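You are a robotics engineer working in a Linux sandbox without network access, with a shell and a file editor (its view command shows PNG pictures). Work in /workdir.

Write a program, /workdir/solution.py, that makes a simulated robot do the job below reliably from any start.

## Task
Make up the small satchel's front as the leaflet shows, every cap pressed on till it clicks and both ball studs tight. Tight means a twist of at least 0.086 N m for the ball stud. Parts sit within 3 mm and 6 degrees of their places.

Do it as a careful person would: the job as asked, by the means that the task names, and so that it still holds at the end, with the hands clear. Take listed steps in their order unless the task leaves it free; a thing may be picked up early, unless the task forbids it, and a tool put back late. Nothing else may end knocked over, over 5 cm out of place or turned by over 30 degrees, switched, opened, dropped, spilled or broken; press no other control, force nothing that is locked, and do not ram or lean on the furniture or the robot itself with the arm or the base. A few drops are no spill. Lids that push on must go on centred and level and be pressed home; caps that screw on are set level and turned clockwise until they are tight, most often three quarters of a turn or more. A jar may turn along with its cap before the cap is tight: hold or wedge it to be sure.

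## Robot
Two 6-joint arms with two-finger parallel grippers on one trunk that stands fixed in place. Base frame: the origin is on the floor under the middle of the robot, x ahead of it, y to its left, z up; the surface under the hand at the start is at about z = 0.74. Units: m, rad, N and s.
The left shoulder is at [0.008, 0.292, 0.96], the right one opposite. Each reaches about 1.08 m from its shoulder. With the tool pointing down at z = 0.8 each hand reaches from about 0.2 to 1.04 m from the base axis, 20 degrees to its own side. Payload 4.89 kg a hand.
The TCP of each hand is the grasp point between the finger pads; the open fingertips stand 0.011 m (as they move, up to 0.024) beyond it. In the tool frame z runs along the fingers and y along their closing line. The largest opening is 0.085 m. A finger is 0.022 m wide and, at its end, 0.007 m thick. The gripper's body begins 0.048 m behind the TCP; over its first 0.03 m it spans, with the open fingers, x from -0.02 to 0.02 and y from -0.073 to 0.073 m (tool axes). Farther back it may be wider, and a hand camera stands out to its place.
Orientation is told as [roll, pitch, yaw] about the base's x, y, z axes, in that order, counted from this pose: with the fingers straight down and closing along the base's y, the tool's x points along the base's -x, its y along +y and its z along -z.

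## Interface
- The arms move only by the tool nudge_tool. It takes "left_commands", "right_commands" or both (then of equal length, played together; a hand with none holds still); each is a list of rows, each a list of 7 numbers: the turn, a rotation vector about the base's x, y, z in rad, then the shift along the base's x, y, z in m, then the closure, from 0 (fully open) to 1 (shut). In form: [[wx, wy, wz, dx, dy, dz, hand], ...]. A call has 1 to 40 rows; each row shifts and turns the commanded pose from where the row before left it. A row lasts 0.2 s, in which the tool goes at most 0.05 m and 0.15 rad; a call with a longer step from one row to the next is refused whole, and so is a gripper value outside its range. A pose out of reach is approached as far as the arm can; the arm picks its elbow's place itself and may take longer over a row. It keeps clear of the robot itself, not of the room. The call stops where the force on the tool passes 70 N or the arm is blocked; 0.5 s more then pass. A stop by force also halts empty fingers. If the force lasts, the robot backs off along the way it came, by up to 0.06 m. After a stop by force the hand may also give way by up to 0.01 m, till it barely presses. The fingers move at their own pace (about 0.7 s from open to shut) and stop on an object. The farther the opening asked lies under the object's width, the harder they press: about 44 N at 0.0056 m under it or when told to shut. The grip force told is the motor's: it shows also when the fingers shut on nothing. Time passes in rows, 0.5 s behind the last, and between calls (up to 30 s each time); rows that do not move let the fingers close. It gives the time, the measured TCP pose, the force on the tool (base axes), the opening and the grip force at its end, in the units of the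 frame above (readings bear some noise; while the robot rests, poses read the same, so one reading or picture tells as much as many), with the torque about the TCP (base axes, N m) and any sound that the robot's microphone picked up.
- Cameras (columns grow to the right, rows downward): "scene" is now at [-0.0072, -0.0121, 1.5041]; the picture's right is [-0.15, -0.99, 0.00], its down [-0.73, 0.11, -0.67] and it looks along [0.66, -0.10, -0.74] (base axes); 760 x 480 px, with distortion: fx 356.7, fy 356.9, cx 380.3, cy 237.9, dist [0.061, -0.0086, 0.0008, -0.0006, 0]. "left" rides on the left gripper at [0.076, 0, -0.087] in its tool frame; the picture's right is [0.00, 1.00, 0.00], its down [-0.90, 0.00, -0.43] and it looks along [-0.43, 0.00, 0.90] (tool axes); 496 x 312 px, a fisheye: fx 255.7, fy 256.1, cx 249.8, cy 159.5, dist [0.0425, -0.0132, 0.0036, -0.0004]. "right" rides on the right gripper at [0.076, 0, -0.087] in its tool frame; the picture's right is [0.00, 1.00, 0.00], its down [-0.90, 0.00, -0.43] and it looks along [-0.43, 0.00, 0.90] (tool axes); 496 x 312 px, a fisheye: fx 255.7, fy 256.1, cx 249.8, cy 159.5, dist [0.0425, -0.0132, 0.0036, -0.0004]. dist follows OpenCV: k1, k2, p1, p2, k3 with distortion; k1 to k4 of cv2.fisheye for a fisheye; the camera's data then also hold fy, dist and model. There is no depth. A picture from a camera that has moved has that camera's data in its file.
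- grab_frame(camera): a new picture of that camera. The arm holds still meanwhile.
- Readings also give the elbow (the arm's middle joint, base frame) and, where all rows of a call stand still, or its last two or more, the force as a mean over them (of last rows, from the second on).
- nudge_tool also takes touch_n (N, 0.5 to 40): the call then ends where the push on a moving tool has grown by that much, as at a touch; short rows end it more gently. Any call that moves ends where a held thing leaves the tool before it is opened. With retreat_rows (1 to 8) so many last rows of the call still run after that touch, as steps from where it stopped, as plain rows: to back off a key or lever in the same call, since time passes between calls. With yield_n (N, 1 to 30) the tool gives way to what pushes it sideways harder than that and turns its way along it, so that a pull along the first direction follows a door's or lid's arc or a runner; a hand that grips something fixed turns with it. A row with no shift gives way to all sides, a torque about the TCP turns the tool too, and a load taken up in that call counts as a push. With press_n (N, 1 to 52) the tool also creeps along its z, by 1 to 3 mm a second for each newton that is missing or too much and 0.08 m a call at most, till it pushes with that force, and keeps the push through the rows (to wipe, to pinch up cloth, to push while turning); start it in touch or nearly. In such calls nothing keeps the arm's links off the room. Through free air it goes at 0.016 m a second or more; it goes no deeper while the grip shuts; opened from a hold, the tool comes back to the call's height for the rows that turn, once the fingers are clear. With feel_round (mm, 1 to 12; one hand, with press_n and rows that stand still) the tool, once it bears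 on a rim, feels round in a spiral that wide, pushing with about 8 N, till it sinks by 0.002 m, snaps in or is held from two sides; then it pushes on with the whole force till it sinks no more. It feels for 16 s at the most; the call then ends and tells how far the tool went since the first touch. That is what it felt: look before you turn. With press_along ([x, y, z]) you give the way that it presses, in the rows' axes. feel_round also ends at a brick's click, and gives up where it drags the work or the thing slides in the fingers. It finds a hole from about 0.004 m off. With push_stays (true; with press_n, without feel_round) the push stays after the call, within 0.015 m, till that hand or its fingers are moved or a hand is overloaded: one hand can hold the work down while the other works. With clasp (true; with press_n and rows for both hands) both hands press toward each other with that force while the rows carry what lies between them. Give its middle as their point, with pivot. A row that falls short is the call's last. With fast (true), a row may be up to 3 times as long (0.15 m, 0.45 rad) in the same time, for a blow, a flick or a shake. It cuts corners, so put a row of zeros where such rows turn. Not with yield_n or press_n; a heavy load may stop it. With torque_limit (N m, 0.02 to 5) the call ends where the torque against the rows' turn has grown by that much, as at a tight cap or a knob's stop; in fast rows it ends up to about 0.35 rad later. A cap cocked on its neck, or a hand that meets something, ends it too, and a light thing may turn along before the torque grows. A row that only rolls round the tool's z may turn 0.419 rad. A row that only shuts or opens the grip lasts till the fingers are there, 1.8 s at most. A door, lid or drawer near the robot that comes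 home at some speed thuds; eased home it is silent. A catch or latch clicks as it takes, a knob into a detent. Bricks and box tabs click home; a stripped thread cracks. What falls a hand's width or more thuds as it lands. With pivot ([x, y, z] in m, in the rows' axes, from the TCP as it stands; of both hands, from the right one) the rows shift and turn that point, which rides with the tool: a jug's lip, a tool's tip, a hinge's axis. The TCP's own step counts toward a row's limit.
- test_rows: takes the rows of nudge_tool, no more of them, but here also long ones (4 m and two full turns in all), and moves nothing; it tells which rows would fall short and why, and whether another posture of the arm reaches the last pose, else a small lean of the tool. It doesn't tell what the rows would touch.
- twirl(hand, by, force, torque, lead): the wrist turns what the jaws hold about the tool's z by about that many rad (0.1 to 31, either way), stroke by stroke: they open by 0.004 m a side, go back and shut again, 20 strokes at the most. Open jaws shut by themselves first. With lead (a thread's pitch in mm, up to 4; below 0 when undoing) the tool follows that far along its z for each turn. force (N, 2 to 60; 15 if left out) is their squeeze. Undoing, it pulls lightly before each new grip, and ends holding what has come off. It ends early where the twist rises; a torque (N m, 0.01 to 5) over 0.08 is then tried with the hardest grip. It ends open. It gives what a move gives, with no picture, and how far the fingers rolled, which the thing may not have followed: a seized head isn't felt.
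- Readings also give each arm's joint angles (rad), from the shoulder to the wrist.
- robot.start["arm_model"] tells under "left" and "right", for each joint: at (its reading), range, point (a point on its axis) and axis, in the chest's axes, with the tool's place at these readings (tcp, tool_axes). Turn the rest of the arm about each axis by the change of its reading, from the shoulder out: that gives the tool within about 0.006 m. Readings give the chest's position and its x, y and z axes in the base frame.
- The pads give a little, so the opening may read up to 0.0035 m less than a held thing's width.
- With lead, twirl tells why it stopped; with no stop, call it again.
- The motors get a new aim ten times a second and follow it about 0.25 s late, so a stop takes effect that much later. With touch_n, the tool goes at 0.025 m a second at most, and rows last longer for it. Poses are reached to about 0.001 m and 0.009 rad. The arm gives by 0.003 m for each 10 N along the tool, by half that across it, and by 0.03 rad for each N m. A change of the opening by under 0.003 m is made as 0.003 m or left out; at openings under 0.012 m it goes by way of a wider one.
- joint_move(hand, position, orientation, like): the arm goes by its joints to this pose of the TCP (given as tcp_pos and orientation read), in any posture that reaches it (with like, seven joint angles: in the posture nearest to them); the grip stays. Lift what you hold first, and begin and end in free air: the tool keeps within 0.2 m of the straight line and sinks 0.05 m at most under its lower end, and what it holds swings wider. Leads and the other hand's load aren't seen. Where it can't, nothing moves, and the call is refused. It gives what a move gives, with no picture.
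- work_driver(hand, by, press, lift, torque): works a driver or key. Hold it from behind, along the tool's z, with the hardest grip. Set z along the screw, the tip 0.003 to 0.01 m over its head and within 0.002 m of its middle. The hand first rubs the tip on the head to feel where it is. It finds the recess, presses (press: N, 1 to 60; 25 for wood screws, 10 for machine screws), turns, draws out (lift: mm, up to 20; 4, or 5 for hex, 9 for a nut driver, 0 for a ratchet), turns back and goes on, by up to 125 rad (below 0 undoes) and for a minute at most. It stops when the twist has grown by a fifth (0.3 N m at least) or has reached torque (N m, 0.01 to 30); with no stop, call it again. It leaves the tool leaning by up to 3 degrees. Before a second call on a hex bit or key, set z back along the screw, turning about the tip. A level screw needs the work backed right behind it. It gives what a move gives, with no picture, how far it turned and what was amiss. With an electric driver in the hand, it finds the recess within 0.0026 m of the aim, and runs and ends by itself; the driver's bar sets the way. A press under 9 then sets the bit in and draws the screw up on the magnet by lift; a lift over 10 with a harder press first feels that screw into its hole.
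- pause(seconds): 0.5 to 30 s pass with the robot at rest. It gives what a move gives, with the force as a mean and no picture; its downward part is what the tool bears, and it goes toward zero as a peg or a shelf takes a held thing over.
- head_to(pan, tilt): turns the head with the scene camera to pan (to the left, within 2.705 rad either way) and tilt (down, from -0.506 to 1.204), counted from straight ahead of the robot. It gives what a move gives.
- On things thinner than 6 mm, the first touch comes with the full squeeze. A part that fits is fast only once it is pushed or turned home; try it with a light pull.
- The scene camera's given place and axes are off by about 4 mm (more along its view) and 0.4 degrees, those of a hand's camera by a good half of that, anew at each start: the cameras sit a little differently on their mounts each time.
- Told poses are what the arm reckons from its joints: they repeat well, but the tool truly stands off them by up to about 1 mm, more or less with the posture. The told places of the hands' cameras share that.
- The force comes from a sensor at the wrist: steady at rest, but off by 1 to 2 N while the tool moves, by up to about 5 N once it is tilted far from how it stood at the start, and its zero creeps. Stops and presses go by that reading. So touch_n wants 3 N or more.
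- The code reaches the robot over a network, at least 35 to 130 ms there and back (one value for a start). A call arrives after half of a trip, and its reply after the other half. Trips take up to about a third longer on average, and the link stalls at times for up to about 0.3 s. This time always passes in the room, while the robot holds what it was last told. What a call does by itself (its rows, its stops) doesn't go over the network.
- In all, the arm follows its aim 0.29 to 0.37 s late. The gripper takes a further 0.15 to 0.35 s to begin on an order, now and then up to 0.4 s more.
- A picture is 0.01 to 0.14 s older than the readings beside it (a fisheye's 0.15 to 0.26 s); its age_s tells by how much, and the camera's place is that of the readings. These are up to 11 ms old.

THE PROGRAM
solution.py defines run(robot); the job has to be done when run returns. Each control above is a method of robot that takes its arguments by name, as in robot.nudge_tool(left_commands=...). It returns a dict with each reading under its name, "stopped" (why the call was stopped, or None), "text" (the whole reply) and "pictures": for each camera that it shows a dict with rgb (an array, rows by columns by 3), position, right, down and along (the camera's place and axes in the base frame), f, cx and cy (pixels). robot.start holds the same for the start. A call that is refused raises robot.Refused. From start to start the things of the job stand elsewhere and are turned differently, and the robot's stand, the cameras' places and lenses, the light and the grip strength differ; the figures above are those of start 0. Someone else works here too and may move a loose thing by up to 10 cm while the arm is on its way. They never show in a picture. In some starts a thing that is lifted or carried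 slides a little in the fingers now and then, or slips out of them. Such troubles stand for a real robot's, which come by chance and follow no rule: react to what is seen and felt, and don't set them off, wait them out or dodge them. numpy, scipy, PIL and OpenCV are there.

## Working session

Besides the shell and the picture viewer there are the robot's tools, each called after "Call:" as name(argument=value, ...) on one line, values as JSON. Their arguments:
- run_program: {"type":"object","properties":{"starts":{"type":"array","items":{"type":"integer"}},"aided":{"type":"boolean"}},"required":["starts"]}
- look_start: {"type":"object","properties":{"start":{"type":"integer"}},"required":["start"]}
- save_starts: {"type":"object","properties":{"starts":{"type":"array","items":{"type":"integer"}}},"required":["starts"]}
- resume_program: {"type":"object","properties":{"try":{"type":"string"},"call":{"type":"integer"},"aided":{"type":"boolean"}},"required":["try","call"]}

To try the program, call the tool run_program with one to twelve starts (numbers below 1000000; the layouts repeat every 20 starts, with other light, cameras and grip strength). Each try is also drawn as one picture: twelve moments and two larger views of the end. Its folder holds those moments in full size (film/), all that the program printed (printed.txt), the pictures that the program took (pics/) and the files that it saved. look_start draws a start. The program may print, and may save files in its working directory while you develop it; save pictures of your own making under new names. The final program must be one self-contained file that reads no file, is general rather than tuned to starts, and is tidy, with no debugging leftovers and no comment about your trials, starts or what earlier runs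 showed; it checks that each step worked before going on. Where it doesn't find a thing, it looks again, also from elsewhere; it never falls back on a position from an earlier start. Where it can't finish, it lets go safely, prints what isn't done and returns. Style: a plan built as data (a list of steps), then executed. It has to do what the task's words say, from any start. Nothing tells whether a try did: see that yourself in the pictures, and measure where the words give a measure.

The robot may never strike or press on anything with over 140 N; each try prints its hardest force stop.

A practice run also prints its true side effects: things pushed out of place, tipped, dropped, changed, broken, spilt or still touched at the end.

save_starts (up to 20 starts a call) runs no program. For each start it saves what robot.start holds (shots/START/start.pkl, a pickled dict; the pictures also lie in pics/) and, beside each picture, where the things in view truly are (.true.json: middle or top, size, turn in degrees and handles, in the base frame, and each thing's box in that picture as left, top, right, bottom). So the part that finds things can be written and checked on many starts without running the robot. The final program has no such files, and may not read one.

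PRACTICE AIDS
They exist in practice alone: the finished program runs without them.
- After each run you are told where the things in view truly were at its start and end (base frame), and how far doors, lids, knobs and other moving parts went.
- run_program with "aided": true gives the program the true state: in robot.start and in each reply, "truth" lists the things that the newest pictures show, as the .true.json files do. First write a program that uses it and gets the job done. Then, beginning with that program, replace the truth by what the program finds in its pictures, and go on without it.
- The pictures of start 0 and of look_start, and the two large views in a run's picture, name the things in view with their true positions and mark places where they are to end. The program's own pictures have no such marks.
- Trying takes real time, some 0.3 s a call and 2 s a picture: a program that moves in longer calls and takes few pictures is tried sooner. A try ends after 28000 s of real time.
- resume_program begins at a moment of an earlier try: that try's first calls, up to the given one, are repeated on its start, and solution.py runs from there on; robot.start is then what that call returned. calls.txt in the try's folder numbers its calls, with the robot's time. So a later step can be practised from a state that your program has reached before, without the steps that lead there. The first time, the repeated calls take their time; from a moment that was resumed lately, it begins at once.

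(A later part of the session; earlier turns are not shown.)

```bash
cd /workdir; cat dev/p3_*.py dev/p4_*.py
```

```text
# ---------------------------------------------------------------- pictures

def tint_of(rgb):
    logs = np.log(rgb + 0.03)
    return logs[..., ::2] - logs[..., 1:2]


def likeness(tints, colour):
    """From 0 to 1, how well each (least tint, greatest tint) meets a colour's ranges."""
    low, high = np.array(colour, np.float32).T
    return np.prod(np.clip(0.5 + np.minimum(tints[..., 2:] - low, high - tints[..., :2]) / 0.06, 0, 1), axis=-1)


def white_balance(images):
    """The gains that make the commonest nearly grey tint, the table's, grey."""
    rgb = np.concatenate([cv2.blur(image, (3, 3)).reshape(-1, 3)[::3] for image in images]) / 255
    tints = tint_of(rgb[(rgb.min(1) > 0.25) & (rgb.max(1) < 0.95)])
    grey = np.array([0.04, -0.10])
    for radius in (0.2, 0.12, 0.08, 0.06, 0.06):
        grey = np.median(tints[np.linalg.norm(tints - grey, axis=1) < radius], axis=0)
    return np.exp(-1.06 * np.array([grey[0], 0, grey[1]]))


class Picture:
    """A picture with its lens; pose is the camera's, and screens are (pose, box) pairs that hide things."""

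    def __init__(self, data, gains=1.0):
        raw = cv2.GaussianBlur(data['rgb'].astype(np.float32) / 255, (0, 0), 0.6)
        self.rgb = raw * np.float32(gains)
        self.lab = cv2.cvtColor(self.rgb / np.float32(np.max(gains)), cv2.COLOR_RGB2Lab)
        ceiling = np.maximum(raw.max((0, 1)), 0.85)
        burnt = 0.15 * np.clip((raw / ceiling - 0.93) / 0.05, 0, 1)  # an overexposed channel is brighter than it reads
        self.tint = np.dstack([tint_of(self.rgb) - burnt[..., 1:2], tint_of(self.rgb) + burnt[..., ::2]])
        self.focal, self.centre = np.array([data['f'], data['fy']]), np.array([data['cx'], data['cy']])
        self.bend, self.fisheye = np.array(data['dist'], float), data['model'] == 'fisheye'
        self.pose = frame(data['position'])
        axes = np.array([data['right'], data['down'], data['along']]).T
        self.pose[:3, :3] = Rotation.from_matrix(axes).as_matrix()
        self.screens = []

    def pixels(self, points):
        """Where points in the camera's frame fall in the picture."""
        x, y, z = np.moveaxis(points, -1, 0)
        k = self.bend
        if self.fisheye:
            radius = np.hypot(x, y) + 1e-12
            angle = np.arctan2(radius, z)
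            scale = angle * np.polyval([*k[::-1], 1], np.minimum(angle, 1.4) ** 2) / radius
            u, v = x * scale, y * scale
        else:
            x, y = x / np.maximum(z, 1e-3), y / np.maximum(z, 1e-3)
            square = x * x + y * y
            scale = np.polyval([k[4], k[1], k[0], 1], np.minimum(square, 3))
            u = x * scale + 2 * k[2] * x * y + k[3] * (square + 2 * x * x)
            v = y * scale + 2 * k[3] * x * y + k[2] * (square + 2 * y * y)
        return np.stack([u, v], -1) * self.focal + self.centre

    def project(self, points):
        return self.pixels(carry(inverse(self.pose), points))

    def shows(self, points, margin=3):
        """Which points in the base frame lie in the picture and behind no screen."""
        pixels = self.project(points)
        seen = np.all((pixels > margin) & (pixels < np.array(self.rgb.shape[1::-1]) - 1 - margin), axis=-1)
        for pose, (low, high) in self.screens:
            back = inverse(pose)
            eye = carry(back, self.pose[:3, 3])
            way = carry(back, points) - eye + 1e-12
            first, second = (low - eye) / way, (high - eye) / way
            enter, leave = np.minimum(first, second).max(-1), np.maximum(first, second).min(-1)
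            seen &= (enter > leave) | (enter > 1) | (leave < 0)
        return seen


def sample(image, pixels):
    pixels = pixels.astype(np.float32)
    return cv2.remap(image, pixels[..., 0], pixels[..., 1], cv2.INTER_CUBIC, borderMode=cv2.BORDER_REPLICATE)


# ---------------------------------------------------------------- fitting a shape's edges

# How many pixels off an edge is sought, round by round.
NEAR = (5, 3.5, 2.5, 1.5, 1.5)
FAR = (9, 7, *NEAR)


def edge_offsets(picture, pixels, normals, kinds, reach):
    """For each pixel, the offset along its normal to the best edge of its kind, and that edge's worth."""
    steps = np.arange(-int(2 * reach) - 5, int(2 * reach) + 6) / 2
    across = pixels[:, None] + normals[:, None] * steps[:, None]
    sideways = normals[:, None, ::-1] * (0.7, -0.7)
    profile = sum(sample(picture.lab, across + k * sideways) for k in (-1, 0, 1)) / 3
    step = np.linalg.norm(profile[:, 6:-2] - profile[:, 2:-6], axis=-1)
    light = profile[..., 0] * kinds[:, None]
    before, after = light[:, 4:-4] - light[:, :-8], light[:, 4:-4] - light[:, 8:]
    is_step = (kinds == STEP)[:, None]
    response = np.where(is_step, step, (before + after) / 2)
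    strength = np.maximum(np.where(is_step, step / 2, np.minimum(before, after)), 0)[:, 1:-1]
    left, middle, right = response[:, :-2], response[:, 1:-1], response[:, 2:]
    places = steps[5:-5] + 0.25 * np.clip((right - left) / (2 * middle - left - right + 1e-6), -1, 1)
    worth = np.where((middle >= left) & (middle > right), strength ** 2 / (strength ** 2 + 9), 0)
    best = np.argmax(worth * np.exp(-0.5 * (places / reach) ** 2), axis=1)
    rows = np.arange(len(best))
    return places[rows, best], worth[rows, best]


def match_edges(picture, shape, in_camera, reach):
    """The shape's visible edge points, with the edge that each one finds in the picture."""
    points, directions, kinds = shape.contour(inverse(in_camera)[:3, 3])
    if not isinstance(shape, Pads):
        seen = picture.shows(carry(picture.pose @ in_camera, points))
        points, directions, kinds = points[seen], directions[seen], kinds[seen]
    if len(points) == 0:
        return points, np.zeros((0, 2)), np.zeros((0, 2)), np.zeros(0), np.zeros(0)
    pixels = picture.pixels(carry(in_camera, points))
    normals = unit(picture.pixels(carry(in_camera, points + 1e-4 * directions)) - pixels)[:, ::-1] * (1, -1)
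    offsets, worth = edge_offsets(picture, pixels, normals, kinds, reach)
    return points, normals, pixels + normals * offsets[:, None], offsets, worth


def align(sights, spread, reaches):
    """Finds the changes that lay each (picture, shape, changes -> pose in camera) on its edges.

    spread is how large each change is likely to be. Gives the changes,
    and the share of each sight's edges that the picture bears out.
    """
    spread = np.maximum(spread, 1e-7)
    changes, steps = np.zeros(len(spread)), np.eye(len(spread)) * 1e-5
    for reach in reaches:
        matches = [match_edges(picture, shape, place(changes), reach) for picture, shape, place in sights]
        worth = np.concatenate([match[4] for match in matches])

        def misses(at):
            return np.concatenate([np.sum((picture.pixels(carry(place(at), points)) - found) * normals, axis=1)
                                   for (picture, _, place), (points, normals, found, _, _) in zip(sights, matches)])

        miss = misses(changes)
        slopes = np.stack([misses(changes + step) - miss for step in steps], -1) / 1e-5
        move = np.zeros(len(spread))
        for _ in range(4):
            weights = 2 * worth / (1 + ((miss + slopes @ move) / (0.3 * reach)) ** 2) ** 2
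            stiffness = slopes.T @ (slopes * weights[:, None]) + np.diag(spread ** -2)
            move = -np.linalg.solve(stiffness, slopes.T @ (weights * miss) + changes / spread ** 2)
        changes = changes + move
    shares = []
    for picture, shape, place in sights:
        offsets, worth = match_edges(picture, shape, place(changes), 1.5)[3:]
        shares.append(np.sum(worth * np.exp(-(offsets / 0.8) ** 2)) / max(len(worth), 20))
    return changes, shares


@dataclass
class Fit:
    pose: np.ndarray
    share: float


def fit(shape, pose, pictures, spread, reaches=NEAR):
    """Refines a pose in the base frame; spread is in mm and mrad."""
    sights = [(picture, shape, lambda change, back=inverse(picture.pose): back @ varied(pose, change))
              for picture in pictures]
    change, shares = align(sights, np.array(spread) * MM, reaches)
    return Fit(varied(pose, change), float(np.mean(shares)))


# ---------------------------------------------------------------- finding things

# Scores from which a reading is worth a closer look, is believed where it was expected, and is believed anywhere.
FAINT, FAIR, SURE = 0.12, 0.25, 0.36


@dataclass(eq=False)
class Thing:
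    shape: Shape
    pose: np.ndarray
    score: float = 1.0
    inspected: bool = False

    @property
    def middle(self):
        return carry(self.pose, self.shape.box.mean(0))

    @property
    def points(self):
        return carry(self.pose, self.shape.points)

    @property
    def floor(self):
        return self.points[:, 2].min()

    @property
    def resting_tilt(self):
        """The nearest tilt at which it can lie, in degrees."""
        return min(self.shape.tilts, key=lambda tilt: abs(np.radians(tilt) - tilt_of(self.pose)))

    def turned(self, turn):
        """Its pose after a turn about its middle."""
        return frame(self.middle, turn) @ shifted(self.pose, -self.middle)

    def repeats(self, other, pictures):
        """Whether this is only another reading of what the pictures show of the other."""
        if self.shape.spots(self.pose)[0][0] != other.shape.spots(other.pose)[0][0]:
            return False
        if norm(self.middle - other.middle) > self.shape.reach + other.shape.reach + 0.05:
            return False
        shares = []
        for picture in [picture for picture in pictures if picture.shows(self.middle)] or pictures:
            hulls = [cv2.convexHull(picture.project(thing.points).astype(np.float32)) for thing in (self, other)]
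            shares.append(cv2.intersectConvexConvex(*hulls)[0] / max(1, min(map(cv2.contourArea, hulls))))
        return np.mean(shares) > 0.4


def is_round(shape, pose):
    """Whether the shape looks the same however it is turned about the vertical."""
    return isinstance(shape, Turned) and abs(pose[2, 2]) > 0.99


def colour_match(shape, pose, pictures):
    """From 0 to 1, how well the pictures show the shape's colours where this pose puts them."""
    matches = []
    for colour, spots in shape.spots(pose):
        points = carry(pose, spots)
        values = np.concatenate([likeness(sample(picture.tint, picture.project(points)[None])[0], colour)
                                 [picture.shows(points)] for picture in pictures])
        matches.append(values.mean() if len(values) else 0.0)
    return matches[0] * np.mean(matches) ** 0.5


def socket_match(thing, pictures):
    """From 0.5 to 1, how well the pictures bear out a cap's way up: its socket shows as a dark middle."""
    shape, upright = thing.shape, thing.resting_tilt == 0
    if not isinstance(shape, Turned) or not shape.socket or thing.resting_tilt == 90:
        return 1.0
    end = np.vstack([(0, 0), arc(0, 0, 0.65 * shape.radius / MM, 0, 360)])
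    points = carry(thing.pose, raised(end, upright * shape.height / MM))
    lights = [sample(picture.lab[..., 0], picture.project(points)[None])[0]
              for picture in pictures if picture.shows(points[0])]
    ratio = np.mean([light[0] / (np.median(light[1:]) + 1) for light in lights] or [1])
    return float(np.interp(ratio, (0.72, 0.88), (0.5, 1) if upright else (1, 0.5)))


def judged(shape, pose, pictures, spread, reaches=NEAR):
    """Fits a shape near a pose, and scores it by its edges and its colours."""
    pictures = [picture for picture in pictures if picture.shows(carry(pose, shape.inner)).mean() > 0.3]
    if not pictures:
        return Thing(shape, pose, 0.0)
    result = fit(shape, pose, pictures, spread, reaches)
    return Thing(shape, result.pose, result.share * colour_match(shape, result.pose, pictures))


def best(things):
    return max(things, key=lambda thing: thing.score)


def level_reading(guess, pictures):
    """Judges a guess, also the other way round, and a long thing also shifted along its length."""
    shape = guess.shape
    if is_round(shape, guess.pose):
        return judged(shape, guess.pose, pictures, [3, 3, 2.5, 0, 0, 0])
    size = np.ptp(shape.box, axis=0)
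    shifts = (0, -5 * MM, 5 * MM) if size.max() > 3 * np.median(size) else (0,)
    return best(judged(shape, shifted(guess.turned(UP * yaw), shift * guess.pose[:3, np.argmax(size)]), pictures,
                       [3, 3, 2.5, 0, 0, 80]) for yaw in (0, np.pi) for shift in shifts)


def slanted_reading(thing, pictures):
    """A clearly better reading in which the thing is propped up at one side, or else the thing itself."""
    shape, spread = thing.shape, [5, 5, 6, 200, 200, 100]
    across = np.minimum(1, 0.045 / np.ptp(shape.box, axis=0))
    turns = [sign * angle * across[1 - axis] ** 0.7 * thing.pose[:3, axis]
             for axis in (0, 1) for sign in (-1, 1) for angle in (0.4, 0.85)]
    slanted = best(judged(shape, thing.turned(turn), pictures, spread, FAR) for turn in [np.zeros(3), *turns])
    for _ in range(2):
        slanted = best([slanted, *(judged(shape, slanted.turned(angle * slanted.pose[:3, 2]), pictures, spread, FAR)
                                   for angle in (0, np.pi))])
    return slanted if slanted.score > thing.score + 0.08 else thing


class TopView:
    """What some pictures show of level planes, as maps whose rows run along x and columns along y."""

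    def __init__(self, pictures, centre, half_size, cell=1.5 * MM):
        self.pictures, self.cell, self.cache = pictures, cell, {}
        self.counts = 4 * np.ceil(np.broadcast_to(half_size, 2) / cell / 2).astype(int)
        self.corner = np.array(centre[:2]) - cell * (self.counts - 1) / 2

    def places(self, cells):
        return self.corner + self.cell * np.asarray(cells)

    def layers(self, height):
        """Each picture's weights and tints at this height, and their mean edges as doubled angles."""
        height = round(height / 0.003) * 0.003
        if height not in self.cache:
            coarse = self.places(np.moveaxis(np.indices(self.counts // 4), 0, -1) * 4 + 1.5)
            points = np.dstack([coarse, np.full(coarse.shape[:2], height)])
            size = tuple(self.counts[::-1].tolist())
            weights, tints, edges = [], [], []
            for picture in self.pictures:
                pixels = cv2.resize(picture.project(points), size)
                weights.append(cv2.resize(picture.shows(points, 6).astype(np.float32), size))
                tints.append(sample(picture.tint, pixels))
                lab = sample(picture.lab, pixels)
                by_x, by_y = cv2.Sobel(lab, -1, 0, 1) / 4, cv2.Sobel(lab, -1, 1, 0) / 4
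                edge = np.dstack([np.sum(by_x ** 2 - by_y ** 2, -1), np.sum(2 * by_x * by_y, -1)])
                edges.append(edge / (np.sum(by_x ** 2 + by_y ** 2, -1)[..., None] + 60))
            weights = np.array(weights) / np.maximum(np.sum(weights, 0), 1)
            self.cache[height] = weights, np.array(tints), np.sum(weights[..., None] * edges, 0)
        return self.cache[height]

    def coloured(self, colour, height):
        weights, tints, _ = self.layers(height)
        return np.sum(weights * likeness(tints, colour), 0)

    def guesses(self, shape, tilt, floor, bears, least):
        """The likeliest places of a shape that lies at this tilt on this floor."""
        rest = shape.rest(tilt)
        points, directions, kinds = shape.contour(carry(inverse(rest), 0.2 * UP))
        chosen = np.flatnonzero(kinds == STEP)[::max(1, np.sum(kinds == STEP) // 60)]
        points, directions = carry(rest, points[chosen]), directions[chosen] @ rest[:3, :3].T
        colour, spots = shape.spots(rest)[0]
        spots = carry(rest, spots[::max(1, len(spots) // 25)])
        height = floor + np.median(points[:, 2])
        tinted = self.coloured(colour, height).astype(np.float32)
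        edges, slants, tints = (cv2.GaussianBlur(layer, (0, 0), 0.8).ravel()
                                for layer in (*np.moveaxis(self.layers(height)[2], -1, 0), tinted))
        radius = int(np.linalg.norm(points[:, :2], axis=1).max() / self.cell) + 2
        cells = np.argwhere(cv2.blur(tinted, (5, 5)) > 0.3)
        cells = cells[np.all((cells >= radius) & (cells < self.counts - radius), axis=1)
                      & ((cells.sum(1) % 2 == 0) | (radius < 30))]
        cells = cells[bears(self.places(cells), floor)]
        strides = np.array([self.counts[1], 1])
        starts = (cells @ strides)[:, None]
        yaws = [0.0] if is_round(shape, rest) else np.linspace(0, 2 * np.pi, 12 + 2 * radius, endpoint=False)
        worths = []
        for yaw in yaws:
            on_edges, on_spots = (starts + np.round(carry(level((0, 0, 0), yaw), at)[:, :2] / self.cell).astype(int)
                                  @ strides for at in (points, spots))
            doubled = 2 * (np.arctan2(directions[:, 1], directions[:, 0]) + yaw + np.pi / 2).astype(np.float32)
            outline = (edges[on_edges] @ np.cos(doubled) + slants[on_edges] @ np.sin(doubled)) / len(points)
            worths.append((outline + tints[on_spots].mean(1)) / 2)
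        worths, guesses = np.array(worths), []
        peaks = worths.max(0)
        while len(guesses) < 12 and len(peaks) and peaks.max() > least:
            peak = np.argmax(peaks)
            pose = level((*self.places(cells[peak]), floor), yaws[np.argmax(worths[:, peak])]) @ rest
            guesses.append(Thing(shape, pose, peaks[peak]))
            peaks[np.linalg.norm(cells - cells[peak], axis=1) < max(6, radius / 3)] = 0
        return guesses

    def find(self, shape, floors, bears, count, known=(), astray=False):
        """Readings of about count things of this shape, on those floors for which bears(places, floor) holds.

        Known things are passed over. A thing that is astray may lie in any way.
        """
        things = []
        for tilt in shape.tilts if astray or shape is STUD else (0,):
            guesses = [guess for floor in floors for guess in self.guesses(shape, tilt, floor, bears, 0.45 - astray / 10)]
            chosen = []
            for guess in sorted(guesses, key=lambda guess: -guess.score):
                if (len(chosen) < 2 * count and not any(guess.repeats(other, self.pictures) for other in known)
                        and sum(guess.repeats(other, self.pictures) for other in chosen) < 2):
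                    chosen.append(guess)
            things += [level_reading(guess, self.pictures) for guess in chosen]
            if astray and chosen and best(things).score < 0.5:
                things += [slanted_reading(thing, self.pictures) for thing in things[-len(chosen):][:2]]
        for thing in things:
            thing.score *= socket_match(thing, self.pictures) if astray else 1
        return things


def find_satchel(view):
    """The satchel's pose, or None."""
    found = [thing for thing in view.find(SATCHEL, [TABLE], lambda places, floor: slice(None), 2) if thing.score > 0.1]
    return lifted(best(found).pose, FACE - best(found).pose[2, 3]) if found else None


def find_wall(scene):
    """The y of the wall on the right, from the dark crease along its foot."""
    xs, ys = np.arange(0.36, 0.95, 0.004), np.arange(-0.9, -0.4, 0.002)
    points = np.stack(np.meshgrid(xs, ys, TABLE, indexing='ij'), -1)[:, :, 0]
    light = sample(scene.lab[..., 0], scene.project(points))
    return float(ys[6 + np.argmax(np.median(light[:, 12:] + light[:, :-12] - 2 * light[:, 6:-6], axis=0))])


def find_board(view, satchel, outward):
    """The corners of the wooden board on one side of the satchel, or None."""
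    wood = (view.coloured(WOOD, BOARD) > 0.6).astype(np.uint8)
    wood = cv2.morphologyEx(wood, cv2.MORPH_OPEN, np.ones((5, 5), np.uint8))
    wood = cv2.morphologyEx(wood, cv2.MORPH_CLOSE, np.ones((7, 7), np.uint8))
    patches = [view.places(outline[:, 0, ::-1]).astype(np.float32)
               for outline in cv2.findContours(wood, cv2.RETR_EXTERNAL, cv2.CHAIN_APPROX_SIMPLE)[0]]
    patches = [patch for patch in patches if cv2.contourArea(patch) > 0.004 and 0.42 < patch[:, 0].mean() < 0.95
               and (patch[:, 1].mean() - satchel[1, 3]) * outward > 0.1]
    return raised(cv2.boxPoints(cv2.minAreaRect(np.vstack(patches))) / MM, BOARD / MM) if patches else None


def find_leaflet(scene, behind):
    """The pose of the leaflet's foot: it is a busy patch with a calm border, farther off than behind."""
    light = scene.lab[..., 0]
    slope = np.hypot(cv2.Sobel(light, -1, 0, 1), cv2.Sobel(light, -1, 1, 0)) / 4
    busy = cv2.GaussianBlur(slope ** 2 / (slope ** 2 + 25), (0, 0), 1.2)
    inside = raised(lattice((-195, 15), (195, 255), 30), 0)
    outside = along(raised(rounded(228, -20, 315, 1, 1), 0), 25 * MM)[0]
    places = lattice((behind[0] + 0.06, behind[1] - 0.3, TABLE), (behind[0] + 0.36, behind[1] + 0.3, TABLE), 0.01)
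    things = []
    for yaw in np.radians(np.arange(-120, -59, 5)):
        pose = level((0, 0, 0), yaw) @ LEAFLET_REST
        within, around = (sample(busy, scene.project(places[:, None] + carry(pose, points))).mean(1)
                          for points in (inside, outside))
        things.append(Thing(LEAFLET, shifted(pose, places[np.argmax(within - around)]), np.max(within - around)))
    fits = [fit(LEAFLET, thing.pose, [scene], [20, 20, 0, 0, 0, 80])
            for thing in sorted(things, key=lambda thing: -thing.score)[:4]]
    return max(fits, key=lambda result: result.share).pose
```

```bash
cd /workdir; cat dev/p5_*.py dev/p6_*.py
```

```text
# ---------------------------------------------------------------- moving a hand

class Trouble(Exception):
    """Something didn't go as it should; it can be tried again."""


class Slip(Trouble):
    """A part has left the fingers."""


class GiveUp(Exception):
    """The job can't be finished."""


class Hand:
    """One arm. Its pose is reckoned in the frame that its own camera sees."""

    HOUSING = 0.065 * unit(lattice((-1, -1, -1), (1, 1, 1), 1))

    def __init__(self, robot, side):
        self.robot, self.side, self.outward = robot, side, 1 if side == 'left' else -1
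        self.base = np.array([0.06, 0.42 * self.outward, 0.96])
        self.mount, self.gains, self.rise, self.offset = CAMERA_MOUNT, 1.0, 0.0, np.zeros(3)
        self.heard_snap = False
        self.note(robot.start)
        self.closure = 0.0

    def note(self, reply):
        self.told = np.array(reply[f'{self.side}_tcp_pos'])
        self.pose = frame(self.told + self.offset,
                          Rotation.from_euler('xyz', reply[f'{self.side}_orientation']).as_rotvec())
        self.gap, self.grip = reply[f'{self.side}_finger_gap'], reply[f'{self.side}_grasp_force']
        self.heard_snap |= any(line.startswith('heard') and 'snap' in line
                               for line in reply.get('text', '').splitlines())
        return reply.get('stopped')

    def posture(self, pose):
        """For a pose of the hand: points on the wrist's housings, the arm's stretch, and whether the wrist can take it."""
        wrist = pose[:3, 3] + 0.242 * pose[:3, 2]
        x, y, _ = wrist - self.base
        azimuth = np.arctan2(y, x) + self.outward * np.arcsin(min(1, 0.134 / np.hypot(x, y)))
        across = np.array([-np.sin(azimuth), np.cos(azimuth), 0])
        back = unit(np.cross(pose[:3, 2], across))
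        joints = wrist + np.array([0 * back, 0.1 * back, 0.1 * back + 0.127 * self.outward * across])
        roll = np.arctan2(back @ pose[:3, 1], -back @ pose[:3, 0])
        possible = (abs(roll) < 2.75 and abs(yaw_of(pose)) < 2.6 and abs(across @ pose[:3, 2]) < 0.88
                    and abs(pose[2, 1]) < 0.55 and tilt_of(pose) < 1.4 and norm(wrist[:2]) > 0.25)
        return (joints[:, None] + self.HOUSING).reshape(-1, 3), norm(joints[2] - self.base), possible

    def rows(self, poses, step=None):
        """Rows through these poses, with a halt at each; climbs and descents go at half speed."""
        rows = []
        for start, end in zip([self.pose, *poses], poses):
            way = difference(end, start)
            if norm(way) > 1e-6:
                path = [start, *glide(start, end, step or (0.02 if abs(way[2]) > norm(way[:2]) else 0.04), 0.14)]
                changes = [difference(after, before) for before, after in zip(path, path[1:])]
                rows += [[*change[3:].tolist(), *change[:3].tolist(), self.closure] for change in changes] + self.still(1)
        return rows

    def still(self, count):
        return [[0.0] * 6 + [self.closure]] * count

    def play(self, rows, **options):
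        """Plays rows; gives the reason if they were stopped."""
        for first in range(0, len(rows), 40):
            stopped = self.note(self.robot.nudge_tool(**{f'{self.side}_commands': rows[first:first + 40]}, **options))
            if stopped and 'left the tool' in stopped:
                raise Slip(f'a part slipped from the {self.side} hand')
            if stopped:
                return stopped
        return None

    def move(self, *poses, step=None):
        stopped = self.play(self.rows(poses, step))
        error = difference(poses[-1], self.pose)
        if stopped or norm(error[:3]) > 0.008 or norm(error[3:]) > 0.08:
            raise Trouble(f'the {self.side} arm fell short of its goal')

    def feel(self, goal, force=4.0, step=2 * MM):
        """Goes toward the goal till it touches something; gives how high above the goal it ends."""
        self.play(self.rows([goal], step), touch_n=force)
        return self.pose[2, 3] - goal[2, 3]

    def settle(self, target, shift=0.4 * MM, turn=0.012):
        """Corrects the pose by way of small detours, since the arm ignores very small steps."""
        for _ in range(5):
            error = difference(target, self.pose)
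            turned = max(abs(error[5]), norm(error[3:5]) / 2) > turn
            if not turned and norm(error[:2]) < shift and abs(error[2]) < 2.5 * shift:
                return
            goal = target if turned else shifted(self.pose, error[:3])
            self.move(varied(goal, np.array([0, 0, 0.003, 0, 0, 0.02 * turned])), goal)

    def ask_gap(self, gap):
        """Sets the opening for the rows to come."""
        self.closure = float(np.clip(1 - gap / FULL_GAP, 0, 1))

    def set_gap(self, gap):
        self.ask_gap(gap)
        self.play(self.still(2))

    @property
    def holds(self):
        return self.closure > 0 and self.grip > 8 and self.gap > FULL_GAP * (1 - self.closure) + 1.5 * MM

    def snapshot(self):
        return self.robot.grab_frame(camera=self.side)['pictures'][self.side]

    def develop(self, data):
        """The Picture of a snapshot that was taken at the present opening."""
        picture = Picture(data, self.gains)
        picture.hand = lifted(picture.pose @ inverse(CAMERA_MOUNT), self.rise)
        picture.pose = picture.hand @ self.mount
        picture.screens = [(picture.hand, box) for box in hand_boxes(self.gap)]
        return picture

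    def look(self):
        picture = self.develop(self.snapshot())
        self.pose, self.offset = picture.hand, picture.hand[:3, 3] - self.told
        return picture

    def calibrate(self, pictures, satchel):
        """Finds how the camera sits on the hand from views of the satchel and the open fingers; gives the satchel's pose."""
        sights = [(picture, SATCHEL, lambda change, hand=picture.hand:
                   inverse(hand @ varied(CAMERA_MOUNT, change[:6])) @ varied(satchel, change[6:]))
                  for picture in pictures]
        sights += [(picture, Pads(), lambda change: inverse(varied(CAMERA_MOUNT, change[:6]))) for picture in pictures]
        spread = np.array([3, 3, 3, 6, 6, 6, 6, 6, 3, 0, 0, 40]) * MM
        change = align(sights, spread, FAR)[0]
        satchel = varied(satchel, change[6:])
        self.mount, self.rise = varied(CAMERA_MOUNT, change[:6]), FACE - satchel[2, 3]
        return lifted(satchel, self.rise)


# ---------------------------------------------------------------- what stands where

class Heights:
    """A map of how high things stand, in cells of 1 mm."""

    CORNER, SIZE = np.array([0.0, -0.95]), np.array([1300, 1800])

    def __init__(self, cells=None):
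        self.cells = np.full(self.SIZE, TABLE, np.float32) if cells is None else cells

    @classmethod
    def index(cls, points):
        return np.clip(np.round((points[..., :2] - cls.CORNER) / MM), 0, cls.SIZE - 1).astype(np.int32)

    def at(self, points):
        return self.cells[tuple(np.moveaxis(self.index(points), -1, 0))]

    def paint(self, points):
        """Raises the map over the points' hull to the highest of them."""
        hull = cv2.convexHull(np.ascontiguousarray(self.index(points)[:, ::-1]))
        column, row, width, height = cv2.boundingRect(hull)
        patch = cv2.fillConvexPoly(np.zeros((height, width), np.float32), hull - np.int32([column, row]),
                                   float(points[:, 2].max()))
        area = self.cells[row:row + height, column:column + width]
        np.maximum(area, patch, out=area)

    def grown(self, margin):
        """The map with everything widened by margin mm, or narrowed if that is below 0."""
        kernel = np.ones((2 * abs(margin) + 1,) * 2, np.uint8)
        return Heights((cv2.dilate if margin > 0 else cv2.erode)(self.cells, kernel))


class Room:
    """What is known of the table: the fixtures, the satchel with its parts, and the loose parts."""

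    def __init__(self):
        self.wall, self.leaflet, self.overview = None, None, None
        self.satchel, self.satchel_home = None, None
        self.boards, self.stands = [], []
        self.loose, self.fitted = [], []
        self.failures = []  # poses of a hand that didn't work out

    @property
    def wanted(self):
        return PART_COUNTS - Counter(shape for shape, _ in self.fitted)

    @property
    def missing(self):
        return self.wanted - Counter(thing.shape for thing in self.loose)

    def loose_of(self, shape):
        return [thing for thing in self.loose if thing.shape is shape]

    def forget(self, thing):
        self.loose = [other for other in self.loose if other is not thing]

    def on_satchel(self):
        return [Thing(shape, self.satchel @ seat) for shape, seat in self.fitted]

    def floors(self):
        """The map of the broad surfaces that a loose part may lie on."""
        heights = Heights()
        for board in self.boards:
            heights.paint(board)
        for thing in [Thing(SATCHEL, self.satchel), *self.on_satchel()]:
            heights.paint(carry(thing.pose, thing.shape.blocks[0]))
        return heights

    def heights(self, without=None):
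        """The map of everything that is known to be there."""
        heights = self.floors()
        heights.paint(lattice((0, -1, 2), (2, self.wall, 2), 9))
        for up in np.arange(0, 0.297, 0.008):
            edge = carry(self.leaflet, [(-0.212, up - 0.004, 0.002), (0.212, up - 0.004, 0.002)])
            behind = 0.2 * unit(self.leaflet[:3, 1] * (1, 1, 0))
            heights.paint(np.vstack([edge, edge + behind]) + 0.010 * UP)
        posts = [carry(self.satchel, raised(arc(x, y, 2, 0, 360), height)) for x, y, height in POSTS]
        things = [Thing(SATCHEL, self.satchel), *self.on_satchel(), *self.loose]
        blocks = [carry(thing.pose, block) for thing in things if thing is not without for block in thing.shape.blocks]
        for block in self.stands + posts + blocks:
            heights.paint(block)
        return heights

    def note_stands(self):
        """Adds the stands under the loose parts. The pedestals form a grid, so bare ones may continue its rows."""
        standing = [thing for thing in self.loose if tilt_of(thing.pose) < 0.1 and abs(thing.floor - thing.shape.stand) < MM]
        self.stands = [carry(thing.pose, thing.shape.blocks[0] * (0.85, 0.85, 0) - thing.shape.height * UP)
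                       for thing in standing if isinstance(thing.shape, Plate)]
        feet = [thing.pose[:3, 3] for thing in standing if isinstance(thing.shape, Turned)]
        beyond = [2 * one - two for one in feet for two in feet if abs(norm(one - two) - 0.045) < 0.004]
        floors, taken = self.floors(), np.vstack([np.zeros(3), *(thing.points for thing in self.loose)])
        bare = [point for point in beyond if floors.at(point) > TABLE + MM
                and np.linalg.norm(taken[:, :2] - point[:2], axis=1).min() > 2.5 * MM]
        self.stands += [raised(arc(*point[:2] / MM, radius, 0, 360), PEDESTAL / MM + pin)
                        for point in feet + bare for radius, pin in ((5, 0), (2.5, 3))]

    def rested(self, thing, slack):
        """The thing at the height of the floor under it, if it is near to one."""
        under = self.floors().at(thing.middle + lattice((-0.01, -0.01, 0), (0.01, 0.01, 0), 0.01)).tolist()
        if np.any(np.isclose(under, BOARD)) and tilt_of(thing.pose) < 0.1:
            under.append(thing.shape.stand)
        drop = min(np.array(under) - thing.floor, key=abs)
        return Thing(thing.shape, lifted(thing.pose, drop if abs(drop) < slack else 0), thing.score)

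    def distinct(self, things, view, least):
        """Those readings that score well enough and repeat no other thing, the best first."""
        known, kept = self.loose + self.on_satchel(), []
        for thing in sorted(things, key=lambda thing: -thing.score * thing.shape.reach ** 0.5):
            if thing.score > least and not any(thing.repeats(other, view.pictures) for other in known + kept):
                kept.append(thing)
        return sorted(kept, key=lambda thing: -thing.score)

    def note(self, things):
        """Adds loose parts; of a shape that there would be too many of, the best seen are kept."""
        things = sorted(self.loose + things, key=lambda thing: -thing.score)
        self.loose = [thing for place, thing in enumerate(things)
                      if sum(other.shape is thing.shape for other in things[:place]) < self.wanted[thing.shape]]

    def laid_out(self, view):
        """The parts that a view shows on their stands or lying flat beside them."""
        floors, found = self.floors(), []

        def bears(places, floor):
            around = places[:, None] + lattice((-0.008, -0.008), (0.008, 0.008), 0.008)
            return np.any(abs(floors.at(around) - min(floor, BOARD)) < MM, axis=1)

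        for shape in PART_COUNTS - Counter(thing.shape for thing in self.loose if thing.score > SURE):
            alike = sum(count for other, count in PART_COUNTS.items() if other.colour == shape.colour)
            found += view.find(shape, [shape.stand, BOARD, TABLE], bears, alike + 2)
        for thing in found:
            thing.score *= 1 if abs(thing.floor - thing.shape.stand) < 3.5 * MM else 0.8
        return [self.rested(thing, 5 * MM) for thing in self.distinct(found, view, FAIR)]

    def strays(self, view, least):
        """The missing parts that a view shows, on whatever they may have fallen."""
        heights, floors, found = self.heights(), self.floors().grown(-6), []
        for shape in self.missing:
            props = heights.grown(int(shape.reach / MM))

            def bears(places, floor, props=props):
                return ((floors.at(places) < floor + 0.005) & (props.at(places) > floor - 0.005)
                        & (heights.at(places) < FACE + 0.05))

            found += view.find(shape, np.arange(TABLE, FACE + 0.016, 0.007), bears, 2, self.loose + self.on_satchel(), True)
        return [self.rested(thing, 2.5 * MM) for thing in self.distinct(found, view, least)]

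    def free_spot(self, without):
        """A bare place on the table in front of the satchel."""
        view = self.overview
        places = view.places(np.moveaxis(np.indices(view.counts), 0, -1))
        bare = (view.coloured(GREY, TABLE) > 0.5) & (self.heights(without).at(places) < TABLE + MM)
        room = cv2.distanceTransform(bare.astype(np.uint8), cv2.DIST_L2, 3) * view.cell
        away = np.linalg.norm(places - (self.satchel[0, 3] - 0.2, -0.05), axis=-1)
        return np.r_[places[np.unravel_index(np.argmin(away + 5 * np.maximum(0.10 - room, 0)), away.shape)], TABLE]


class Space:
    """Tells where a hand may be."""

    def __init__(self, room, without=None):
        self.heights, self.failures = room.heights(without), room.failures
        self.tight, self.roomy, self.costs = self.heights.grown(1), self.heights.grown(5), {}

    def cost(self, hand, pose, gap, margin=0.3 * MM, load=np.zeros((0, 3))):
        """0 for an easy pose, more for an awkward or cramped one, infinite for one that can't be."""
        housings, stretch, possible = hand.posture(pose)
        stretch = max(stretch, hand.posture(lifted(pose, 0.03))[1])
        if not (possible and 0.2 < stretch < 0.805):
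            return np.inf
        points = np.vstack([housings, carry(pose, np.vstack([hand_points(round(gap, 3)), load]))])
        cells = tuple(Heights.index(points).T)
        tight, cramped = ((points[:, 2] - layer.cells[cells]).min() < margin for layer in (self.tight, self.roomy))
        return np.inf if tight else 1.5 * cramped + 0.2 * abs(yaw_of(pose)) + 30 * max(0, stretch - 0.77)

    def rate(self, hand, pose, gap, margin=0.3 * MM):
        """Like cost, but a pose is dearer once it has failed, and out of the question after two failures."""
        key = hand.side, (pose.round(4) + 0.0).tobytes(), gap, margin
        if key not in self.costs:
            failures = sum(norm(pose[:2, 3] - other[:2, 3]) < 0.008 and norm(pose[:3, :3] - other[:3, :3]) < 0.45
                           for side, other in self.failures if side == hand.side)
            self.costs[key] = self.cost(hand, pose, gap, margin) + (0, 5, np.inf)[min(failures, 2)]
        return self.costs[key]

    def hides(self, point, eye):
        """Whether something stands between a point and an eye."""
        ray = point + np.linspace(0.012, 0.09, 20)[:, None] * unit(eye - point)
        return np.any(self.heights.at(ray) > ray[:, 2])
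```

```bash
cd /workdir; cat dev/p7_*.py
```

```text
# ---------------------------------------------------------------- choosing grasps and ways

OPENING, RELEASE = 10 * MM, 6 * MM  # how much wider than a part the fingers open to take it and to let it go
YAWS = np.radians(np.arange(0, 360, 15))
LEANS = (-45, -38, -30, -15, 15, 30, 38, 45, 52, 60, 68, 75)  # degrees; below 0 the camera is underneath

# Where plates are pinched: the point on the face, the yaw of the closing line from the plate's y, and the width.
PLATE_PINCHES = {
    FLAP: [((x, 0), 0, 56.2) for x in (0, -35, 35, -70, 70)],
    POCKET: [((x, 0), 0, 54.2) for x in (0, -35, 35, -70, 70)],
    BADGE: [((0, 1), np.pi / 2, 54.2)],
    STRAP: [((0, y), np.pi / 2, 19.0) for y in (2, -24, 26, -40, 48)],
    TAB: [((0, 5.5), np.pi / 2, 20.0)],
}


@dataclass
class Grasp:
    pose: np.ndarray  # of the hand, in the part's frame
    width: float
    lean: float
    cost: float


@dataclass
class Move:
    """A hand takes a thing to a goal: its seat if the move is final, else a free spot."""

    hand: Hand
    thing: Thing
    grasp: Grasp
    goal: np.ndarray
    cost: float
    final: bool = False


@dataclass
class Drag:
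    """A hand sets its shut fingertips on a thing, at this pose, and draws it along."""

    hand: Hand
    thing: Thing
    pose: np.ndarray
    way: np.ndarray
    cost: float


def cheapest(options):
    return min((option for option in options if option and option.cost < np.inf),
               key=lambda option: option.cost, default=None)


def grasps_of(thing):
    """The ways to take a thing as it lies, the best first; lengths are given in mm."""
    shape, tilt, grasps = thing.shape, thing.resting_tilt, []
    spin = np.arctan2(-thing.pose[2, 1], -thing.pose[2, 0]) if tilt == 90 else 0
    axes = level((0, 0, 0), spin) @ leaning(-tilt)

    def add(cost, pinch, yaw, width, bite, lean=0.0, shift=0.0):
        """The fingertips reach bite past the pinch, which lies shift off the middle of the pads."""
        pose = (frame(np.array(pinch) * MM) @ axes @ level((0, 0, 0), yaw) @ leaning(lean)
                @ frame((-shift * MM, 0, finger_reach(width * MM) - bite * MM)))
        grasps.append(Grasp(pose, width * MM, lean, cost + abs(lean) / 10))

    def add_leaning(cost, pinch, yaw, width, bite, depth):
        """Grasps whose lowest corner is depth under the pinch."""
        for shift in (0, -6, 6):
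            add(cost + abs(shift) / 6, pinch, yaw, width, min(depth, bite + 1), 0, shift)
        for lean in LEANS:
            inset = min(11, (depth - bite * np.cos(np.radians(lean))) / np.sin(np.radians(abs(lean))))
            add(cost, pinch, yaw, width, bite, lean, np.sign(lean) * (11 - inset))

    if isinstance(shape, Plate):
        for (x, y), yaw, width in PLATE_PINCHES[shape]:
            for turn in (yaw, yaw + np.pi):
                if tilt == 0:
                    for cost, bite in enumerate((4.6, 3.4)):
                        add(cost + np.hypot(x, y) / 30, (x, y, 0), turn, width, bite)
                else:
                    add_leaning(np.hypot(x, y) / 30, (x, y, -2), turn, width, 1, 1.4)
    elif tilt == 0:
        top, bites = {STUD: (18.2, (15.7, 7)), CONCHO: (4, (5, 3.4))}.get(shape, (4, (2.8, 2)))
        for yaw in YAWS:
            for lean in (0, -12, 12, -20, 20, -28, 28, -36, 36):
                for cost, bite in enumerate(bites):
                    add(2 * cost, (0, 0, top), yaw, 2 * shape.radius / MM, bite, lean, 5 * np.sign(lean))
    elif tilt == 180:
        for yaw in YAWS:
            add_leaning(0, (0, 0, 2.1), yaw, 2 * shape.radius / MM, 2.4, shape.height / MM - 2.8)
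    else:
        radius, length = shape.radius / MM, shape.height / MM
        for turn in (0, np.pi):
            for cost, (height, bite) in enumerate([(18.2, 5), (4, 4), (4, 2)] if shape is STUD else [(2.1, 3)]):
                add_leaning(2 * cost, (0, 0, height), turn, 2 * radius, bite, radius - 1.1)
            add_leaning(1, (0, 0, length / 2), turn + np.pi / 2, length, 3.5, radius - 1.1)
    return sorted(grasps, key=lambda grasp: grasp.cost)


def releases(thing, grasp, spot, seat_yaw, may_stay):
    """(cost, pose) goals at which to let a thing go over a spot: nearer to the right way up, or as it lay if it may stay so."""
    shape, held, goals = thing.shape, inverse(grasp.pose), []
    righted = max(0.05, min(shape.tipping, np.radians(thing.resting_tilt) - 1))
    for lean in {round(-np.degrees(np.arctan2(held[0, 2], held[2, 2])), 1), grasp.lean, *LEANS}:
        part = Thing(shape, leaning(lean) @ held)
        tilt = tilt_of(part.pose)
        lowest = min(part.floor, carry(leaning(lean), hand_points(round(grasp.width, 3)))[:, 2].min())
        rights = tilt < righted and part.floor - lowest < (3 * MM if shape is STUD else 0.03)
        if abs(lean) < 80 and rights and part.points[:, 2].max() < 0.04 or may_stay and lean == grasp.lean:
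            pose = shifted(part.pose, -np.r_[part.middle[:2], lowest])
            for yaw in YAWS:
                goal = level(spot, yaw) @ pose
                askew = abs(wrap(yaw_of(goal) - seat_yaw)) * isinstance(shape, Plate)
                goals.append((10 + 10 * tilt + 250 * (part.floor - lowest) + 2 * askew, goal))
    return sorted(goals, key=lambda goal: goal[0])


def best_move(space, hands, thing, grasps, goals_for):
    """The cheapest way for one hand to take the thing to one of the (cost, pose) goals for its grasp, or None."""
    move, bound = None, np.inf
    for grasp in grasps:
        for extra, hand in enumerate(hands):
            start = grasp.cost + 0.5 * extra
            if start < bound:
                start += space.rate(hand, thing.pose @ grasp.pose, grasp.width + OPENING)
            for cost, goal in goals_for(grasp) if start < bound else ():
                if start + cost < bound:
                    cost += start + space.rate(hand, lifted(goal, 2 * MM) @ grasp.pose, grasp.width + RELEASE)
                    if cost < bound:
                        move, bound = Move(hand, thing, grasp, goal, cost), cost
    return move


def next_move(room, hands, thing, seat):
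    """The move that takes the thing to its seat, or else to a free spot where it comes to lie better."""
    space, shape, grasps, seat = Space(room, thing), thing.shape, grasps_of(thing), room.satchel @ seat
    if thing.resting_tilt == 0:
        seats = [(0, seat @ level((0, 0, 0), yaw)) for yaw in (YAWS if isinstance(shape, Turned) else [0])]
        fitting = [grasp for grasp in grasps if shape is not STUD or grasp.lean == 0]
        move = best_move(space, hands, thing, fitting, lambda grasp: seats)
        if move:
            move.final = True
            return move
    spot = room.free_spot(thing)
    elsewhere = norm(thing.middle - spot) > 0.06
    return best_move(space, hands, thing, grasps, lambda grasp: releases(thing, grasp, spot, yaw_of(seat), elsewhere))


def best_drag(space, hands, thing, top, ways, heading):
    """The cheapest way to draw a thing by its top along one of the ways, or None."""
    drags = []
    for yaw in heading + YAWS[::3]:
        for lean, shift in ((0, 0), (0, 5), (0, -5), (8, -8), (-8, 8), (0, 10), (0, -10)):
            pose = level(top, yaw) @ leaning(lean) @ frame((-shift * MM, 0, finger_reach(0)))
            for hand in hands:
                cost = space.rate(hand, lifted(pose, 1.5 * MM), 0) + abs(shift) / 3 + 0.5 * (hand is not hands[0])
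                drags += [Drag(hand, thing, pose, way, cost) for way in ways if cost < np.inf]
    for drag in sorted(drags, key=lambda drag: drag.cost):
        steps = np.linspace(UP * 1.5 * MM, drag.way + UP * 1.5 * MM, 2 + int(norm(drag.way) / 0.01))
        if thing.shape is SATCHEL or all(space.cost(drag.hand, shifted(drag.pose, step), 0) < np.inf for step in steps):
            return drag
    return None


def drag_free(room, hands, thing):
    """The shortest drag that brings a part to where the fingers have room around it, or None."""
    space, heading, floor = Space(room, thing), yaw_of(room.satchel), thing.floor
    body = carry(thing.pose, thing.shape.spots(thing.pose)[0][1])
    body[:, 2] = np.maximum(body[:, 2] - 2.5 * MM, floor + 1.5 * MM)
    clear = body[space.heights.at(body) < body[:, 2]]
    top = thing.middle + UP * (thing.shape.radius if thing.resting_tilt == 90 else thing.shape.height / 2)
    slant = np.radians(thing.resting_tilt) - tilt_of(thing.pose)
    flat = Thing(thing.shape, thing.turned(slant * unit(np.cross(UP, thing.pose[:3, 2]))))
    grasps = [grasp for grasp in grasps_of(flat) if grasp.lean == 0]
    for length in (0.02, 0.04, 0.06, 0.09, 0.12, 0.16):
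        ways = []
        for way in (length * level((0, 0, 0), heading + yaw)[:3, 0] for yaw in YAWS):
            path = clear + np.linspace(0, way, 2 + int(length / 0.004))[:, None]
            under = space.heights.at(body + way).max()
            end = shifted(flat.pose, way + UP * (under - flat.floor))
            if (np.all(space.heights.at(path) < path[..., 2]) and -0.012 < under - floor < 0.003 and end[0, 3] > 0.38
                    and any(space.rate(hand, end @ grasp.pose, grasp.width + 2 * OPENING) < 1.5
                            for grasp in grasps for hand in hands)):
                ways.append(way)
        drag = ways and best_drag(space, hands, thing, top, ways, heading)
        if drag:
            return drag
    return None


def drag_satchel(room, hands, thing):
    """The drag that takes the satchel a little away from a part that lies under its handle or against its side."""
    place = carry(inverse(room.satchel), thing.middle)[:2] / SATCHEL.box[1, :2]
    axis = np.argmax(abs(place))
    way = room.satchel_home - room.satchel[:3, 3] - 0.038 * np.sign(place[axis]) * room.satchel[:3, axis]
    if not 1 < abs(place[axis]) < 1.6 or norm(way) < 0.01:
        return None
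    satchel = Thing(SATCHEL, room.satchel)
    return best_drag(Space(room), hands, satchel, room.satchel[:3, 3], [way * (1, 1, 0)], yaw_of(room.satchel))


def viewpoints(space, hand, point, height, count):
    """Poses from which the hand's camera sees a point from different sides, and their cost."""
    options = []
    for yaw in np.arange(-8, 9) * 0.3:
        for ahead, higher in ((0.01, 0), (0.05, 0), (0.09, 0), (0.01, 0.03), (-0.04, 0.03), (0.01, 0.06)):
            pose = level(point, yaw) @ frame((-ahead, 0, height + higher))
            options.append((space.rate(hand, pose, FULL_GAP, 0.02) + 20 * (abs(ahead - 0.01) + higher)
                            + 3 * space.hides(point, (pose @ CAMERA_MOUNT)[:3, 3]), pose))
    chosen, total = [], 0.0
    for cost, pose in sorted(options, key=lambda option: option[0]):
        if len(chosen) < count and cost < np.inf and all(abs(yaw_of(pose) - yaw_of(other)) > 0.85 for other in chosen):
            chosen.append(pose)
            total += cost
    return sorted(chosen, key=yaw_of), total + 10 * (count - len(chosen))


def way_to(space, hand, goal, load):
    """Poses that lead up and across, in clear air, to a place over the goal."""
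    gap = max(hand.gap, FULL_GAP * (1 - hand.closure))
    for by_middle in (False, True):
        for height in (0.80, 0.82, 0.84, 0.86, 0.88, 0.91, 0.95, 1.0):
            first, last = (lifted(pose, max(0, height - pose[2, 3])) for pose in (hand.pose, goal))
            middle = np.array([0.52, 0.12 * hand.outward, max(height, 0.90)])
            corners = [first, *(level(middle, yaw_of(pose)) for pose in (first, last) if by_middle), last]
            path = [pose for start, end in zip(corners, corners[1:]) for pose in glide(start, end, 0.015, 0.15)]
            if all(space.cost(hand, pose, gap, 0.015, load) < np.inf for pose in path):
                return corners
    raise Trouble(f'the {hand.side} hand has no clear way')
```

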